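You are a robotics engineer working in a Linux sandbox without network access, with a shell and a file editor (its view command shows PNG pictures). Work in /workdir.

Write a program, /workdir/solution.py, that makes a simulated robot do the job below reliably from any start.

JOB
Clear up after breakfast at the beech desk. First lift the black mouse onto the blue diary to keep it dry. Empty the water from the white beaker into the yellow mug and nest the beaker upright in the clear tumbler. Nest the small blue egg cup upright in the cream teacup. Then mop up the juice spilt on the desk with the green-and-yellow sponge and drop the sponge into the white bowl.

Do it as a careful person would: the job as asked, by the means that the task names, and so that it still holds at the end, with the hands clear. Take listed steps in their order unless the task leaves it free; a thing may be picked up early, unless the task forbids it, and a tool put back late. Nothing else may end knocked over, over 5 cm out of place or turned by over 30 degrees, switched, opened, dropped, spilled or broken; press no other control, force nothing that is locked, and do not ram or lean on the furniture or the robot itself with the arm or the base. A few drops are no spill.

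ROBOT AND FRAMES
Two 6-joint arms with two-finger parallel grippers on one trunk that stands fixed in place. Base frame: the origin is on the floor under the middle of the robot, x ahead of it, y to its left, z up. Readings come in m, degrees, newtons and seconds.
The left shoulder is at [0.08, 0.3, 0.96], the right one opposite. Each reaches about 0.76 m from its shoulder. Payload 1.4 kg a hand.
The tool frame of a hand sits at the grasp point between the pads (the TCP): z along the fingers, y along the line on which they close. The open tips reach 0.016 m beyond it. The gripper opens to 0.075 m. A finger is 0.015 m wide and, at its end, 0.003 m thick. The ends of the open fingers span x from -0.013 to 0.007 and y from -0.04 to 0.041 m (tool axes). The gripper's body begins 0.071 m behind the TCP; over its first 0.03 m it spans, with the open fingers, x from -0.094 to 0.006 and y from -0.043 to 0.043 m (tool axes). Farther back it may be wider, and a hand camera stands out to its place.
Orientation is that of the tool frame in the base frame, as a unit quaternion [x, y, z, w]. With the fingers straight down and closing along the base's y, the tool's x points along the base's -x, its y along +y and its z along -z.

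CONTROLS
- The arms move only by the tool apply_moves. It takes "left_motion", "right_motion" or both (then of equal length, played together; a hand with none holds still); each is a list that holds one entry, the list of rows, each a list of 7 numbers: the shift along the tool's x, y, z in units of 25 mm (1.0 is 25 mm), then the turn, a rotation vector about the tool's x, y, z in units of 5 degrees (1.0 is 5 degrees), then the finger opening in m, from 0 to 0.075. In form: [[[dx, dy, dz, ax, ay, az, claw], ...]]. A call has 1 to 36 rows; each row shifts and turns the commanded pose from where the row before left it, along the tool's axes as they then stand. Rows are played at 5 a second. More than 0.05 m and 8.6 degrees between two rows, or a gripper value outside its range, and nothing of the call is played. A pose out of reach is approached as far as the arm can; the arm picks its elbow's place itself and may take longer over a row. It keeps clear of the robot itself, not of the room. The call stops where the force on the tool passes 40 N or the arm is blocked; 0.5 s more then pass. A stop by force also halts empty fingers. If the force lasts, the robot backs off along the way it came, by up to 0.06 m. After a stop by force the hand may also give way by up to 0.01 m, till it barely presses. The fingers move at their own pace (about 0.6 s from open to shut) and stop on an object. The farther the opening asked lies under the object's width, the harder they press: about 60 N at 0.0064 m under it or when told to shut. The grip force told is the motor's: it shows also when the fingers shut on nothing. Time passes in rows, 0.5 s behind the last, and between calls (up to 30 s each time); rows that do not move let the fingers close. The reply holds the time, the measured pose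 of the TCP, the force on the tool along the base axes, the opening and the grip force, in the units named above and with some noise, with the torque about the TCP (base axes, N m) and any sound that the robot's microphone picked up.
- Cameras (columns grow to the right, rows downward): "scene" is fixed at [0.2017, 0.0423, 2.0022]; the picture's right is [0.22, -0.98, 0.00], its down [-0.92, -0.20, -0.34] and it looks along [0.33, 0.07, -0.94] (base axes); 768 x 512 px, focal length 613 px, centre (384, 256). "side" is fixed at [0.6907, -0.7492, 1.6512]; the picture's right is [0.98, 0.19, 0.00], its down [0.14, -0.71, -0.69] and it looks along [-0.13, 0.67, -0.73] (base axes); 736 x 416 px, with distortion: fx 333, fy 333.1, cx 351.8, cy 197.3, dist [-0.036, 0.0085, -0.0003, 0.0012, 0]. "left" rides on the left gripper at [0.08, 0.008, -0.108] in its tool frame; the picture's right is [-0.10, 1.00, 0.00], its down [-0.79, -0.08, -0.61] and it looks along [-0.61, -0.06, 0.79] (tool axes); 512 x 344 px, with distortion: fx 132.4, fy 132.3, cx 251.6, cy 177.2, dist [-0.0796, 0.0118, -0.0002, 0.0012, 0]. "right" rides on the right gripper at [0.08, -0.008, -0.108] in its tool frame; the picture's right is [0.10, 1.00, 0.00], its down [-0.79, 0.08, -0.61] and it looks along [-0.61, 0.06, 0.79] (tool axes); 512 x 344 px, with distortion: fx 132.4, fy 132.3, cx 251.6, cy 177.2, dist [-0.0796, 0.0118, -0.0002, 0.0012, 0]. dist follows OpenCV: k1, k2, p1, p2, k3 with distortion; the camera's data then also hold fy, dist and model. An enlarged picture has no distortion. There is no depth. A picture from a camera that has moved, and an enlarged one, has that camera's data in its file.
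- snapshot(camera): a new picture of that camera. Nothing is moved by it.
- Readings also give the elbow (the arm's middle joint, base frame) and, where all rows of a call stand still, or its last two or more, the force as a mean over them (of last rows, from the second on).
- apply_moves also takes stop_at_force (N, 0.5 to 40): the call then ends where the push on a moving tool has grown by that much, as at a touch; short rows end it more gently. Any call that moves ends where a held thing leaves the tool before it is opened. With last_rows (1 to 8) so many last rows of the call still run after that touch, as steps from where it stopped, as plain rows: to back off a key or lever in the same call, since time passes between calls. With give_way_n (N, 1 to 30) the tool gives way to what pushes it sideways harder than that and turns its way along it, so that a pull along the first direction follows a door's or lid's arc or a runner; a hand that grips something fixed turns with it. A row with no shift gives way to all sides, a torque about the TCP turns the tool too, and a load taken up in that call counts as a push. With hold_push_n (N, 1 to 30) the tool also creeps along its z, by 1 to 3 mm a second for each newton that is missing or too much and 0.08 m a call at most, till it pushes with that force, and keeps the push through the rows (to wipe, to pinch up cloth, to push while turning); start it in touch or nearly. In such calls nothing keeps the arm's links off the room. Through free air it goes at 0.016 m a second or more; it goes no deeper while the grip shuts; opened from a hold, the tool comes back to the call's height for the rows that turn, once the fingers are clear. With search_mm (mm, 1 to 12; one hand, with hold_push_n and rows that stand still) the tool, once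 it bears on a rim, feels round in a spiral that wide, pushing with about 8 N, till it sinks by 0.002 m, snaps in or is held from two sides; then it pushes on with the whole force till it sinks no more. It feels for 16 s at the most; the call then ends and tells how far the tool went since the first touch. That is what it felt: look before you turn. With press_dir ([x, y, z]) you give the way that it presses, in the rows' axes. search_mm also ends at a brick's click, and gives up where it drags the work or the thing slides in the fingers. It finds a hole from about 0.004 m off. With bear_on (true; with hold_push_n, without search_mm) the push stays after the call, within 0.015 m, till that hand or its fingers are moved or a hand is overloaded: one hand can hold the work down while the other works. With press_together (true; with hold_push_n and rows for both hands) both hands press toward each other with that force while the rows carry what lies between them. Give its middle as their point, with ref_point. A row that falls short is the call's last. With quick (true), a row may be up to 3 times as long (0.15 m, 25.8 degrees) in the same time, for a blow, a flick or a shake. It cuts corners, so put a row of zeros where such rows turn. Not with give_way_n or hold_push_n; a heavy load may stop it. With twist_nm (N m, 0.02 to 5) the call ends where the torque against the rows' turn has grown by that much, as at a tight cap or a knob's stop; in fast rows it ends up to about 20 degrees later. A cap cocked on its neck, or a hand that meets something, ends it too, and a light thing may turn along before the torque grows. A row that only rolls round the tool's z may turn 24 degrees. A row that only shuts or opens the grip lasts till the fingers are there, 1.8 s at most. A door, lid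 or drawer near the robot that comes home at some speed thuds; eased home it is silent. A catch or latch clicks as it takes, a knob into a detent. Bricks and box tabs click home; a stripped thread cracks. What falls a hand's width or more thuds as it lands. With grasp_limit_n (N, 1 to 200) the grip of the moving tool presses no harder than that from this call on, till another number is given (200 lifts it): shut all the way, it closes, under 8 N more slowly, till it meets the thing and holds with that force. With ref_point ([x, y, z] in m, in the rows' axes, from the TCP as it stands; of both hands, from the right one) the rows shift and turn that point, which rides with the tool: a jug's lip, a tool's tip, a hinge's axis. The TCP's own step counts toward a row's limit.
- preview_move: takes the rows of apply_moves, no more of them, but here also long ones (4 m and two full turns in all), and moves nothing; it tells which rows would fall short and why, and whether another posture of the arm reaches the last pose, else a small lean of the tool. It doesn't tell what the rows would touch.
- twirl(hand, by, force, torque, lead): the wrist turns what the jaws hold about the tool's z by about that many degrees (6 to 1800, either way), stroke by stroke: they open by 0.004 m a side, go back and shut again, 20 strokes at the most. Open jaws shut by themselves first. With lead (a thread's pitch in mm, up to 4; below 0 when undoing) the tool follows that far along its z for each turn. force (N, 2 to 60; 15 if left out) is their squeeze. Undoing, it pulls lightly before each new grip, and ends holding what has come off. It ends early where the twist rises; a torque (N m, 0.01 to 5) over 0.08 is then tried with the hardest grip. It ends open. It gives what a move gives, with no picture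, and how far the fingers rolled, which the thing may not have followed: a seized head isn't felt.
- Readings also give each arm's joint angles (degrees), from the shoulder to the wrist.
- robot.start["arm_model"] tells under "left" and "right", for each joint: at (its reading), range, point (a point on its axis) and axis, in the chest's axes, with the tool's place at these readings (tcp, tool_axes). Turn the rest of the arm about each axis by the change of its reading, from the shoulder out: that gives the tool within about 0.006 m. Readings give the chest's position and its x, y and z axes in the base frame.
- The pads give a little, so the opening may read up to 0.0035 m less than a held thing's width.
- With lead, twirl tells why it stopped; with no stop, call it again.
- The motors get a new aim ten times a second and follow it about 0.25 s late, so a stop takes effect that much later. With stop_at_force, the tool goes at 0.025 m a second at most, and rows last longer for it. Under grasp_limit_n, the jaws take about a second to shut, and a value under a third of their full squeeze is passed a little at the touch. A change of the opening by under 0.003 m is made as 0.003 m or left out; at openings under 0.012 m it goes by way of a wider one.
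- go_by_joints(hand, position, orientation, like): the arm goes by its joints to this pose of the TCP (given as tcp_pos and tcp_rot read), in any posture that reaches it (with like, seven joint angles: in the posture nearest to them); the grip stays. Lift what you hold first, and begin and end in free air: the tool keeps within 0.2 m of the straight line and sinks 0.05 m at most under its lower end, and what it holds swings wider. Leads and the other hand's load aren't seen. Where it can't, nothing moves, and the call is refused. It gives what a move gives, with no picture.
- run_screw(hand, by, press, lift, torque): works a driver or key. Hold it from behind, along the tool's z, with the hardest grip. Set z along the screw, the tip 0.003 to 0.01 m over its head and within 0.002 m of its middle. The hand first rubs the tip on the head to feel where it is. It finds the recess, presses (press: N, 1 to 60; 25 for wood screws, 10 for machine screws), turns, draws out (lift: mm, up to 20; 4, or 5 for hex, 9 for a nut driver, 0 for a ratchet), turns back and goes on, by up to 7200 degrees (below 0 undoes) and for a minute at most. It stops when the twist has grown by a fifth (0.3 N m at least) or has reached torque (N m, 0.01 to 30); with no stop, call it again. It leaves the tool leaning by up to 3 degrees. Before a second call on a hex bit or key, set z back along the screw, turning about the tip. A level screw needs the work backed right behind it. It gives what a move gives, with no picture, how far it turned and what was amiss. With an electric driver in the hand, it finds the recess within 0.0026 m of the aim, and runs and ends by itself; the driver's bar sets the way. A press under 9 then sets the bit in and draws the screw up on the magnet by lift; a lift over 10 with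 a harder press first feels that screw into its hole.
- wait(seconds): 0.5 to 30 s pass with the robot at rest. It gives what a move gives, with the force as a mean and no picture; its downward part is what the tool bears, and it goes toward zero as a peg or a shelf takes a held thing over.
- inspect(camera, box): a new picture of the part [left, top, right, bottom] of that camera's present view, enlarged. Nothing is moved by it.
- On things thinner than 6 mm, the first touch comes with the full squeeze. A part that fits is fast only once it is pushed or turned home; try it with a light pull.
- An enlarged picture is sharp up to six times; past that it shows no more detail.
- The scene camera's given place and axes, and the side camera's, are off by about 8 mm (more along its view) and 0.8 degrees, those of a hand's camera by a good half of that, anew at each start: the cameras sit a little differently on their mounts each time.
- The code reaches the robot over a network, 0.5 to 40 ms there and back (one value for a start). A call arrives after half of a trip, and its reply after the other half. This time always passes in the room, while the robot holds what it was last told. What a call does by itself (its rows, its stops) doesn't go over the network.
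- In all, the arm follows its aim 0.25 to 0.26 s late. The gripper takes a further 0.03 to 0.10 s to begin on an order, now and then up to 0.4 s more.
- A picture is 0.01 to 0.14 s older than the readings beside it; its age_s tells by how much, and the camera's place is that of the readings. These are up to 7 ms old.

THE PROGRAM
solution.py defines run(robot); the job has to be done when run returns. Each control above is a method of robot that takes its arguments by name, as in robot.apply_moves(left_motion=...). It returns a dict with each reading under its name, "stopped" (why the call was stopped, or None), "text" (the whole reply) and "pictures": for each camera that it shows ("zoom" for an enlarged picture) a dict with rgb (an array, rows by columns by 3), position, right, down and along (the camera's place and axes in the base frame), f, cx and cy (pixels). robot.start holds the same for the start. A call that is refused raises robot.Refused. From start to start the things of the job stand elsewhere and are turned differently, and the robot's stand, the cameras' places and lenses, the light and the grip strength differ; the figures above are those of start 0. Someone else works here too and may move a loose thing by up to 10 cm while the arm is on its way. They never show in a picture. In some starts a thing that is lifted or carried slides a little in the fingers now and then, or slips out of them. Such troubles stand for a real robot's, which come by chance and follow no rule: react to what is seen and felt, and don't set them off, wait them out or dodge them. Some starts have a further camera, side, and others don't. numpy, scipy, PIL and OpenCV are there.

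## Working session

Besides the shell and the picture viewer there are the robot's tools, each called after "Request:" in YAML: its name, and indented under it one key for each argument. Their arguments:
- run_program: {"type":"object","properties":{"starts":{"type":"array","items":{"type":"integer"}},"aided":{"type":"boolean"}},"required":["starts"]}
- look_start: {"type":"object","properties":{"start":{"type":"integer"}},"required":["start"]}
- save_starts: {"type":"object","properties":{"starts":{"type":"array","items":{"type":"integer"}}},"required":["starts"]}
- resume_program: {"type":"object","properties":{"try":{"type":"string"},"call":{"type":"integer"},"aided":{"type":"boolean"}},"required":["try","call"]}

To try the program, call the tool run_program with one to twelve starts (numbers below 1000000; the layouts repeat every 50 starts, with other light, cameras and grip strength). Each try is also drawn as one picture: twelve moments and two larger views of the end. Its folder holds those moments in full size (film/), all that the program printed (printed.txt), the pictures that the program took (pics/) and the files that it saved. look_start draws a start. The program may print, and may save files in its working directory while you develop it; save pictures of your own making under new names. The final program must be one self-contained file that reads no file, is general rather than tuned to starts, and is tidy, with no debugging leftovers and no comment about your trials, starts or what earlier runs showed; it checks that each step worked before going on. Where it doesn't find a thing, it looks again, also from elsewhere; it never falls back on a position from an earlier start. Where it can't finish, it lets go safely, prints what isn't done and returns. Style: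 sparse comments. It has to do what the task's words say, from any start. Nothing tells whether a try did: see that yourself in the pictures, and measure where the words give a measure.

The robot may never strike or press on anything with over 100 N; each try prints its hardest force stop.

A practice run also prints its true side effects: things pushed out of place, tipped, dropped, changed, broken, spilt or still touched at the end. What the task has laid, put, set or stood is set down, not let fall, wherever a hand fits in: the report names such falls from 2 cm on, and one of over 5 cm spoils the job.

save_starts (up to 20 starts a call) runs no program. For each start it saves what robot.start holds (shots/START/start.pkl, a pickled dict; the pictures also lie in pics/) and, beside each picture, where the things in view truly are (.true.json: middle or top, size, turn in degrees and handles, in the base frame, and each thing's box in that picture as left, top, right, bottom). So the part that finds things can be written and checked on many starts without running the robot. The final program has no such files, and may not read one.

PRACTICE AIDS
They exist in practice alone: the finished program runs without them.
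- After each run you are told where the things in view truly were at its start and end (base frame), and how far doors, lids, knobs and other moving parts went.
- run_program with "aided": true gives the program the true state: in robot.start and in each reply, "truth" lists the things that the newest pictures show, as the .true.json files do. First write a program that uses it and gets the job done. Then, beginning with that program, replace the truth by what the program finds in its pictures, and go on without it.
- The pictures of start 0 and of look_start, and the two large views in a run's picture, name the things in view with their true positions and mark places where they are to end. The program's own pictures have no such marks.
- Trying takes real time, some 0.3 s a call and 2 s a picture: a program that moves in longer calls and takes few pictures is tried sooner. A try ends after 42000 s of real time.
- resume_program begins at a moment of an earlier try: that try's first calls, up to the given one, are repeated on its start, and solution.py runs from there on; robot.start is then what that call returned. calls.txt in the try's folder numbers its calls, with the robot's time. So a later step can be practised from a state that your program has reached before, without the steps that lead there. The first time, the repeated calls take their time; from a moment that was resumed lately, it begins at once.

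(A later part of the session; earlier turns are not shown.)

Request:
run_program:
  starts: [1,2,23,10,17,4,37,7]
  aided: true

```text
start 1: the program ran to its end; ended at 892 s after 481 calls; force stops 0; side effects: sponge is still touched; picture: runs/015_start1/film.png
truly, at the start (base frame, m): computer mouse middle [0.686, -0.252, 0.81], turned -169.0 degrees; diary middle [0.575, -0.387, 0.8], turned 2.0 degrees; tape water cup middle [0.589, 0.162, 0.835], turned 160.0 degrees; mug middle [0.648, 0.048, 0.837], turned 154.0 degrees; tumbler middle [0.588, 0.265, 0.836], turned -3.0 degrees; egg cup middle [0.597, -0.241, 0.821], turned -22.0 degrees; teacup middle [0.676, -0.103, 0.821], turned -25.0 degrees; sponge middle [0.72, 0.327, 0.806]; cereal bowl middle [0.662, 0.578, 0.824], turned 4.0 degrees; audio lead middle [0.776, -0.301, 0.792]; keyboard space key middle [0.793, 0.132, 0.818], slid to -0.0 (shut 0.0, open 0.002); keyboard key y middle [0.818, 0.216, 0.817], slid to -0.0 (shut 0.0, open 0.002); keyboard key x middle [0.818, 0.196, 0.817], slid to -0.0 (shut 0.0, open 0.002); keyboard minus key middle [0.801, -0.133, 0.82], slid to -0.0 (shut 0.0, open 0.002); keyboard key c middle [0.818, 0.177, 0.818], slid to -0.0 (shut 0.0, open 0.002); keyboard key v middle [0.818, 0.157, 0.818], slid to -0.0 (shut 0.0, open 0.002)
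truly, at the end (base frame, m): computer mouse middle [0.585, -0.389, 0.83], turned -90.0 degrees; diary middle [0.575, -0.387, 0.8], turned 7.0 degrees; tape water cup middle [0.592, 0.265, 0.847], turned 155.0 degrees; mug middle [0.648, 0.048, 0.837], turned 154.0 degrees; tumbler middle [0.588, 0.265, 0.836], turned -2.0 degrees; egg cup middle [0.665, -0.097, 0.828], turned -10.0 degrees; teacup middle [0.676, -0.103, 0.821], turned -25.0 degrees; sponge middle [0.351, 0.316, 0.966]; cereal bowl middle [0.662, 0.578, 0.824], turned 4.0 degrees
truly, parts that move: keyboard space key slides from 0 (shut) to 2 (open) mm: -0 at the start, -0 to -0 on the way, -0 at the end; keyboard key y slides from 0 (shut) to 2 (open) mm: -0 at the start, -0 to -0 on the way, -0 at the end; keyboard key x slides from 0 (shut) to 2 (open) mm: -0 at the start, -0 to -0 on the way, -0 at the end; keyboard minus key slides from 0 (shut) to 2 (open) mm: -0 at the start, -0 to -0 on the way, -0 at the end; keyboard key c slides from 0 (shut) to 2 (open) mm: -0 at the start, -0 to -0 on the way, -0 at the end; keyboard key v slides from 0 (shut) to 2 (open) mm: -0 at the start, -0 to -0 on the way, -0 at the end; keyboard key a slides from 0 (shut) to 2 (open) mm: -0 at the start, -0 to -0 on the way, -0 at the end; keyboard key s slides from 0 (shut) to 2 (open) mm: -0 at the start, -0 to -0 on the way, -0 at the end
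Not done: the sponge is not on or in the bowl (the left hand does not get to its place)
sim 891 real 8747

start 2: the program ran to its end; ended at 1327 s after 1143 calls; force stops 0; side effects: none; picture: runs/015_start2/film.png
truly, at the start (base frame, m): computer mouse middle [0.706, -0.203, 0.81], turned 6.0 degrees; diary middle [0.575, -0.437, 0.8], turned 2.0 degrees; tape water cup middle [0.705, 0.082, 0.835], turned 159.0 degrees; mug middle [0.561, 0.045, 0.837], turned -60.0 degrees; tumbler middle [0.633, 0.199, 0.836], turned -65.0 degrees; egg cup middle [0.659, -0.311, 0.821], turned 21.0 degrees; teacup middle [0.579, -0.159, 0.821], turned -62.0 degrees; sponge middle [0.75, 0.293, 0.806]; cereal bowl middle [0.645, 0.468, 0.824], turned 172.0 degrees; audio lead middle [0.776, -0.351, 0.792]; keyboard minus key middle [0.801, -0.183, 0.82], slid to -0.0 (shut 0.0, open 0.002); keyboard plus key middle [0.801, -0.143, 0.82], slid to -0.0 (shut 0.0, open 0.002); keyboard key y middle [0.818, 0.166, 0.817], slid to -0.0 (shut 0.0, open 0.002)
truly, at the end (base frame, m): computer mouse middle [0.706, -0.203, 0.81], turned 6.0 degrees; diary middle [0.575, -0.437, 0.8], turned 2.0 degrees; tape water cup middle [0.637, 0.199, 0.847], turned 175.0 degrees; mug middle [0.561, 0.045, 0.837], turned -60.0 degrees; tumbler middle [0.633, 0.199, 0.836], turned -64.0 degrees; egg cup middle [0.573, -0.147, 0.828], turned -19.0 degrees; teacup middle [0.579, -0.159, 0.821], turned -62.0 degrees; sponge middle [0.649, 0.467, 0.831]; cereal bowl middle [0.645, 0.468, 0.824], turned 172.0 degrees
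truly, parts that move: keyboard minus key slides from 0 (shut) to 2 (open) mm: -0 at the start, -0 to -0 on the way, -0 at the end; keyboard plus key slides from 0 (shut) to 2 (open) mm: -0 at the start, -0 to -0 on the way, -0 at the end; keyboard key y slides from 0 (shut) to 2 (open) mm: -0 at the start, -0 to -0 on the way, -0 at the end; keyboard key x slides from 0 (shut) to 2 (open) mm: -0 at the start, -0 to -0 on the way, -0 at the end; keyboard key c slides from 0 (shut) to 2 (open) mm: -0 at the start, -0 to -0 on the way, -0 at the end; keyboard space key slides from 0 (shut) to 2 (open) mm: -0 at the start, -0 to -0 on the way, -0 at the end; keyboard key a slides from 0 (shut) to 2 (open) mm: -0 at the start, -0 to -0 on the way, -0 at the end; keyboard key s slides from 0 (shut) to 2 (open) mm: -0 at the start, -0 to -0 on the way, -0 at the end
Not done: the mouse is not on or in the diary (the mouse stays awkward to take)
sim 1327 real 8964

start 23: the program ran to its end; ended at 317 s after 273 calls; force stops 0; side effects: none; picture: runs/015_start23/film.png
truly, at the start (base frame, m): computer mouse middle [0.708, -0.189, 0.81], turned -176.0 degrees; diary middle [0.575, -0.387, 0.8], turned 2.0 degrees; tape water cup middle [0.603, 0.147, 0.835], turned 173.0 degrees; mug middle [0.656, 0.03, 0.837], turned 92.0 degrees; tumbler middle [0.564, 0.248, 0.836], turned 23.0 degrees; egg cup middle [0.559, -0.236, 0.821], turned 21.0 degrees; teacup middle [0.568, -0.122, 0.821], turned 67.0 degrees; sponge middle [0.765, 0.346, 0.806]; cereal bowl middle [0.679, 0.554, 0.824], turned -165.0 degrees; audio lead middle [0.776, -0.301, 0.792]; keyboard space key middle [0.793, 0.132, 0.818], slid to -0.0 (shut 0.0, open 0.002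); keyboard key y middle [0.818, 0.216, 0.817], slid to -0.0 (shut 0.0, open 0.002); keyboard key x middle [0.818, 0.196, 0.817], slid to -0.0 (shut 0.0, open 0.002); keyboard minus key middle [0.801, -0.133, 0.82], slid to -0.0 (shut 0.0, open 0.002); keyboard key c middle [0.818, 0.177, 0.818], slid to -0.0 (shut 0.0, open 0.002); keyboard key v middle [0.818, 0.157, 0.818], slid to -0.0 (shut 0.0, open 0.002)
truly, at the end (base frame, m): computer mouse middle [0.705, -0.208, 0.81], turned -172.0 degrees; diary middle [0.575, -0.387, 0.8], turned 2.0 degrees; tape water cup middle [0.566, 0.248, 0.847], turned 148.0 degrees; mug middle [0.656, 0.03, 0.837], turned 92.0 degrees; tumbler middle [0.564, 0.248, 0.836], turned 23.0 degrees; egg cup middle [0.563, -0.133, 0.828], turned 28.0 degrees; teacup middle [0.568, -0.122, 0.821], turned 67.0 degrees; sponge middle [0.694, 0.296, 0.823]; cereal bowl middle [0.679, 0.554, 0.824], turned -165.0 degrees
truly, parts that move: keyboard space key slides from 0 (shut) to 2 (open) mm: -0 at the start, -0 to -0 on the way, -0 at the end; keyboard key y slides from 0 (shut) to 2 (open) mm: -0 at the start, -0 to -0 on the way, -0 at the end; keyboard key x slides from 0 (shut) to 2 (open) mm: -0 at the start, -0 to -0 on the way, -0 at the end; keyboard minus key slides from 0 (shut) to 2 (open) mm: -0 at the start, -0 to -0 on the way, -0 at the end; keyboard key c slides from 0 (shut) to 2 (open) mm: -0 at the start, -0 to -0 on the way, -0 at the end; keyboard key v slides from 0 (shut) to 2 (open) mm: -0 at the start, -0 to -0 on the way, -0 at the end; keyboard key a slides from 0 (shut) to 2 (open) mm: -0 at the start, -0 to -0 on the way, -0 at the end; keyboard key s slides from 0 (shut) to 2 (open) mm: -0 at the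 start, -0 to -0 on the way, -0 at the end
Not done: the mouse is not on or in the diary (no hand gets at the mouse); the sponge is not on or in the bowl (the sponge is not to be seen); the juice is not all mopped up
sim 316 real 2685

start 10: the program ran to its end; ended at 382 s after 298 calls; force stops 0; side effects: spilled 8 ml or g; something was spilt; picture: runs/015_start10/film.png
truly, at the start (base frame, m): computer mouse middle [0.691, -0.345, 0.81], turned 30.0 degrees; diary middle [0.575, -0.487, 0.8], turned 2.0 degrees; tape water cup middle [0.705, 0.05, 0.835], turned -30.0 degrees; mug middle [0.652, -0.075, 0.837], turned 100.0 degrees; tumbler middle [0.602, 0.077, 0.836], turned -87.0 degrees; egg cup middle [0.555, -0.353, 0.821], turned 141.0 degrees; teacup middle [0.59, -0.212, 0.821], turned -90.0 degrees; sponge middle [0.733, 0.309, 0.806]; cereal bowl middle [0.571, 0.45, 0.824], turned 176.0 degrees; audio lead middle [0.776, -0.401, 0.792]; keyboard minus key middle [0.801, -0.233, 0.82], slid to -0.0 (shut 0.0, open 0.002); keyboard plus key middle [0.801, -0.193, 0.82], slid to -0.0 (shut 0.0, open 0.002); keyboard right key middle [0.829, -0.233, 0.82], slid to -0.0 (shut 0.0, open 0.002)
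truly, at the end (base frame, m): computer mouse middle [0.588, -0.487, 0.83], turned 92.0 degrees; diary middle [0.575, -0.487, 0.8], turned 4.0 degrees; tape water cup middle [0.601, 0.076, 0.847], turned -11.0 degrees; mug middle [0.652, -0.075, 0.837], turned 100.0 degrees; tumbler middle [0.602, 0.077, 0.836], turned -87.0 degrees; egg cup middle [0.59, -0.2, 0.828], turned 159.0 degrees; teacup middle [0.59, -0.212, 0.821], turned -90.0 degrees; sponge middle [0.573, 0.451, 0.831]; cereal bowl middle [0.571, 0.45, 0.824], turned 176.0 degrees
truly, parts that move: keyboard minus key slides from 0 (shut) to 2 (open) mm: -0 at the start, -0 to -0 on the way, -0 at the end; keyboard plus key slides from 0 (shut) to 2 (open) mm: -0 at the start, -0 to -0 on the way, -0 at the end; keyboard right key slides from 0 (shut) to 2 (open) mm: -0 at the start, -0 to -0 on the way, -0 at the end; keyboard key y slides from 0 (shut) to 2 (open) mm: -0 at the start, -0 to -0 on the way, -0 at the end; keyboard key x slides from 0 (shut) to 2 (open) mm: -0 at the start, -0 to -0 on the way, -0 at the end; keyboard key a slides from 0 (shut) to 2 (open) mm: -0 at the start, -0 to -0 on the way, -0 at the end; keyboard key c slides from 0 (shut) to 2 (open) mm: -0 at the start, -0 to -0 on the way, -0 at the end; keyboard space key slides from 0 (shut) to 2 (open) mm: -0 at the start, -0 to -0 on the way, -0 at the end
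All done.
sim 382 real 3956

start 17: the program ran to its end; ended at 244 s after 207 calls; force stops 0; side effects: none; picture: runs/015_start17/film.png
truly, at the start (base frame, m): computer mouse middle [0.682, -0.261, 0.81], turned 119.0 degrees; diary middle [0.575, -0.387, 0.8], turned 2.0 degrees; tape water cup middle [0.666, 0.18, 0.835], turned 132.0 degrees; mug middle [0.689, -0.06, 0.837], turned -86.0 degrees; tumbler middle [0.55, 0.235, 0.836], turned -137.0 degrees; egg cup middle [0.548, -0.235, 0.821], turned -18.0 degrees; teacup middle [0.564, -0.087, 0.821], turned -100.0 degrees; sponge middle [0.727, 0.329, 0.806]; cereal bowl middle [0.6, 0.647, 0.824], turned 84.0 degrees; audio lead middle [0.776, -0.301, 0.792]; keyboard space key middle [0.793, 0.132, 0.818], slid to -0.0 (shut 0.0, open 0.002); keyboard key y middle [0.818, 0.216, 0.817], slid to -0.0 (shut 0.0, open 0.002); keyboard key x middle [0.818, 0.196, 0.817], slid to -0.0 (shut 0.0, open 0.002); keyboard minus key middle [0.801, -0.133, 0.82], slid to -0.0 (shut 0.0, open 0.002); keyboard key c middle [0.818, 0.177, 0.818], slid to -0.0 (shut 0.0, open 0.002); keyboard key v middle [0.818, 0.157, 0.818], slid to -0.0 (shut 0.0, open 0.002)
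truly, at the end (base frame, m): computer mouse middle [0.589, -0.39, 0.83], turned 95.0 degrees; diary middle [0.575, -0.387, 0.8], turned 11.0 degrees; tape water cup middle [0.553, 0.233, 0.847], turned 76.0 degrees; mug middle [0.689, -0.06, 0.837], turned -86.0 degrees; tumbler middle [0.55, 0.235, 0.836], turned -137.0 degrees; egg cup middle [0.567, -0.076, 0.828], turned -1.0 degrees; teacup middle [0.564, -0.087, 0.821], turned -100.0 degrees; sponge middle [0.601, 0.647, 0.83]; cereal bowl middle [0.6, 0.647, 0.824], turned 84.0 degrees
truly, parts that move: keyboard space key slides from 0 (shut) to 2 (open) mm: -0 at the start, -0 to -0 on the way, -0 at the end; keyboard key y slides from 0 (shut) to 2 (open) mm: -0 at the start, -0 to -0 on the way, -0 at the end; keyboard key x slides from 0 (shut) to 2 (open) mm: -0 at the start, -0 to -0 on the way, -0 at the end; keyboard minus key slides from 0 (shut) to 2 (open) mm: -0 at the start, -0 to -0 on the way, -0 at the end; keyboard key c slides from 0 (shut) to 2 (open) mm: -0 at the start, -0 to -0 on the way, -0 at the end; keyboard key v slides from 0 (shut) to 2 (open) mm: -0 at the start, -0 to -0 on the way, -0 at the end; keyboard key a slides from 0 (shut) to 2 (open) mm: -0 at the start, -0 to -0 on the way, -0 at the end; keyboard key s slides from 0 (shut) to 2 (open) mm: -0 at the start, -0 to -0 on the way, -0 at the end
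All done.
sim 244 real 2420

start 4: the program ran to its end; ended at 947 s after 451 calls; force stops 0; side effects: sponge is still touched; picture: runs/015_start4/film.png
truly, at the start (base frame, m): computer mouse middle [0.652, -0.368, 0.81], turned -71.0 degrees; diary middle [0.575, -0.487, 0.8], turned 2.0 degrees; tape water cup middle [0.613, 0.055, 0.835], turned -16.0 degrees; mug middle [0.639, -0.041, 0.837], turned -2.0 degrees; tumbler middle [0.587, 0.153, 0.836], turned -79.0 degrees; egg cup middle [0.536, -0.359, 0.821], turned -106.0 degrees; teacup middle [0.622, -0.203, 0.821], turned 105.0 degrees; sponge middle [0.748, 0.241, 0.806]; cereal bowl middle [0.64, 0.53, 0.824], turned 24.0 degrees; audio lead middle [0.776, -0.401, 0.792]; keyboard minus key middle [0.801, -0.233, 0.82], slid to -0.0 (shut 0.0, open 0.002); keyboard plus key middle [0.801, -0.193, 0.82], slid to -0.0 (shut 0.0, open 0.002); keyboard right key middle [0.829, -0.233, 0.82], slid to -0.0 (shut 0.0, open 0.002); keyboard left key middle [0.829, -0.193, 0.82], slid to -0.0 (shut 0.0, open 0.002)
truly, at the end (base frame, m): computer mouse middle [0.587, -0.489, 0.83], turned -91.0 degrees; diary middle [0.575, -0.487, 0.8], turned 7.0 degrees; tape water cup middle [0.591, 0.152, 0.847], turned -47.0 degrees; mug middle [0.639, -0.041, 0.837], turned -2.0 degrees; tumbler middle [0.587, 0.153, 0.836], turned -79.0 degrees; egg cup middle [0.625, -0.215, 0.828], turned -98.0 degrees; teacup middle [0.622, -0.203, 0.821], turned 106.0 degrees; sponge middle [0.281, 0.276, 0.928]; cereal bowl middle [0.64, 0.53, 0.824], turned 24.0 degrees
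truly, parts that move: keyboard minus key slides from 0 (shut) to 2 (open) mm: -0 at the start, -0 to -0 on the way, -0 at the end; keyboard plus key slides from 0 (shut) to 2 (open) mm: -0 at the start, -0 to -0 on the way, -0 at the end; keyboard right key slides from 0 (shut) to 2 (open) mm: -0 at the start, -0 to -0 on the way, -0 at the end; keyboard left key slides from 0 (shut) to 2 (open) mm: -0 at the start, -0 to -0 on the way, -0 at the end; keyboard key y slides from 0 (shut) to 2 (open) mm: -0 at the start, -0 to -0 on the way, -0 at the end; keyboard key x slides from 0 (shut) to 2 (open) mm: -0 at the start, -0 to -0 on the way, -0 at the end; keyboard key c slides from 0 (shut) to 2 (open) mm: -0 at the start, -0 to -0 on the way, -0 at the end; keyboard key a slides from 0 (shut) to 2 (open) mm: -0 at the start, -0 to -0 on the way, -0 at the end
Not done: the sponge is not on or in the bowl (the left hand does not get to its place)
sim 947 real 10072

start 37: the program ran to its end; ended at 274 s after 226 calls; force stops 0; side effects: none; picture: runs/015_start37/film.png
truly, at the start (base frame, m): computer mouse middle [0.652, -0.292, 0.81], turned -176.0 degrees; diary middle [0.525, -0.437, 0.8], turned 2.0 degrees; tape water cup middle [0.661, 0.064, 0.835], turned -87.0 degrees; mug middle [0.553, 0.079, 0.837], turned -113.0 degrees; tumbler middle [0.551, 0.206, 0.836], turned -7.0 degrees; egg cup middle [0.503, -0.277, 0.821], turned 100.0 degrees; teacup middle [0.506, -0.153, 0.821], turned -67.0 degrees; sponge middle [0.709, 0.302, 0.806]; cereal bowl middle [0.573, 0.593, 0.824], turned -78.0 degrees; audio lead middle [0.726, -0.351, 0.792]; keyboard minus key middle [0.751, -0.183, 0.82], slid to -0.0 (shut 0.0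, open 0.002); keyboard plus key middle [0.751, -0.143, 0.82], slid to -0.0 (shut 0.0, open 0.002); keyboard key y middle [0.768, 0.166, 0.817], slid to -0.0 (shut 0.0, open 0.002); keyboard right key middle [0.779, -0.183, 0.82], slid to -0.0 (shut 0.0, open 0.002); keyboard key x middle [0.768, 0.146, 0.817], slid to -0.0 (shut 0.0, open 0.002); keyboard left key middle [0.779, -0.143, 0.82], slid to -0.0 (shut 0.0, open 0.002)
truly, at the end (base frame, m): computer mouse middle [0.537, -0.436, 0.83], turned -90.0 degrees; diary middle [0.525, -0.437, 0.8], turned 2.0 degrees; tape water cup middle [0.555, 0.208, 0.847], turned -122.0 degrees; mug middle [0.553, 0.079, 0.837], turned -113.0 degrees; tumbler middle [0.551, 0.206, 0.836], turned -7.0 degrees; egg cup middle [0.502, -0.142, 0.828], turned 114.0 degrees; teacup middle [0.506, -0.153, 0.821], turned -67.0 degrees; sponge middle [0.574, 0.594, 0.83]; cereal bowl middle [0.573, 0.593, 0.824], turned -78.0 degrees
truly, parts that move: keyboard minus key slides from 0 (shut) to 2 (open) mm: -0 at the start, -0 to -0 on the way, -0 at the end; keyboard plus key slides from 0 (shut) to 2 (open) mm: -0 at the start, -0 to -0 on the way, -0 at the end; keyboard key y slides from 0 (shut) to 2 (open) mm: -0 at the start, -0 to -0 on the way, -0 at the end; keyboard right key slides from 0 (shut) to 2 (open) mm: -0 at the start, -0 to -0 on the way, -0 at the end; keyboard key x slides from 0 (shut) to 2 (open) mm: -0 at the start, -0 to -0 on the way, -0 at the end; keyboard left key slides from 0 (shut) to 2 (open) mm: -0 at the start, -0 to -0 on the way, -0 at the end; keyboard down key slides from 0 (shut) to 2 (open) mm: -0 at the start, -0 to -0 on the way, -0 at the end; keyboard up key slides from 0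 (shut) to 2 (open) mm: -0 at the start, -0 to -0 on the way, -0 at the end
All done.
sim 274 real 2552

start 7: the program ran to its end; ended at 235 s after 194 calls; force stops 0; side effects: none; picture: runs/015_start7/film.png
truly, at the start (base frame, m): computer mouse middle [0.64, -0.26, 0.81], turned -90.0 degrees; diary middle [0.525, -0.387, 0.8], turned 2.0 degrees; tape water cup middle [0.652, 0.035, 0.835], turned 92.0 degrees; mug middle [0.541, 0.036, 0.837], turned -122.0 degrees; tumbler middle [0.552, 0.242, 0.836], turned 113.0 degrees; egg cup middle [0.646, -0.177, 0.821], turned -142.0 degrees; teacup middle [0.501, -0.145, 0.821], turned -81.0 degrees; sponge middle [0.658, 0.264, 0.806]; cereal bowl middle [0.591, 0.58, 0.824], turned 85.0 degrees; audio lead middle [0.726, -0.301, 0.792]; keyboard key y middle [0.768, 0.216, 0.817], slid to -0.0 (shut 0.0, open 0.002); keyboard space key middle [0.743, 0.132, 0.818], slid to -0.0 (shut 0.0, open 0.002); keyboard key x middle [0.768, 0.196, 0.817], slid to -0.0 (shut 0.0, open 0.002); keyboard minus key middle [0.751, -0.133, 0.82], slid to -0.0 (shut 0.0, open 0.002); keyboard key c middle [0.768, 0.177, 0.818], slid to -0.0 (shut 0.0, open 0.002); keyboard key v middle [0.768, 0.157, 0.818], slid to -0.0 (shut 0.0, open 0.002)
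truly, at the end (base frame, m): computer mouse middle [0.54, -0.39, 0.83], turned -88.0 degrees; diary middle [0.525, -0.387, 0.8], turned 10.0 degrees; tape water cup middle [0.556, 0.242, 0.847], turned 121.0 degrees; mug middle [0.541, 0.036, 0.837], turned -122.0 degrees; tumbler middle [0.552, 0.242, 0.836], turned 113.0 degrees; egg cup middle [0.499, -0.133, 0.828], turned -145.0 degrees; teacup middle [0.501, -0.145, 0.821], turned -81.0 degrees; sponge middle [0.593, 0.581, 0.831]; cereal bowl middle [0.591, 0.58, 0.824], turned 85.0 degrees
truly, parts that move: keyboard key y slides from 0 (shut) to 2 (open) mm: -0 at the start, -0 to -0 on the way, -0 at the end; keyboard space key slides from 0 (shut) to 2 (open) mm: -0 at the start, -0 to -0 on the way, -0 at the end; keyboard key x slides from 0 (shut) to 2 (open) mm: -0 at the start, -0 to -0 on the way, -0 at the end; keyboard minus key slides from 0 (shut) to 2 (open) mm: -0 at the start, -0 to -0 on the way, -0 at the end; keyboard key c slides from 0 (shut) to 2 (open) mm: -0 at the start, -0 to -0 on the way, -0 at the end; keyboard key v slides from 0 (shut) to 2 (open) mm: -0 at the start, -0 to -0 on the way, -0 at the end; keyboard plus key slides from 0 (shut) to 2 (open) mm: -0 at the start, -0 to -0 on the way, -0 at the end; keyboard right key slides from 0 (shut) to 2 (open) mm: -0 at the start, -0 to -0 on the way, -0 at the end
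All done.
sim 235 real 2240
```

```bash
cd /workdir; ls; ls runs | tail -20; wc -l src/*.py
```

```text
build.py
exp
lib
pics
runs
shots
solution.py
src
start0
tools
view
010_start3
011_start12
011_start3
011_start5
011_start9
012_start12
013_start12
013_start5
014_start109
014_start159
014_start59
014_start9
015_start1
015_start10
015_start17
015_start2
015_start23
015_start37
015_start4
015_start7
   63 src/a_base.py
  111 src/b_shapes.py
  296 src/c_view.py
  118 src/d_arm.py
  264 src/e_survey.py
  272 src/f_hand.py
  247 src/g_plan.py
  468 src/h_job.py
 1839 total
```

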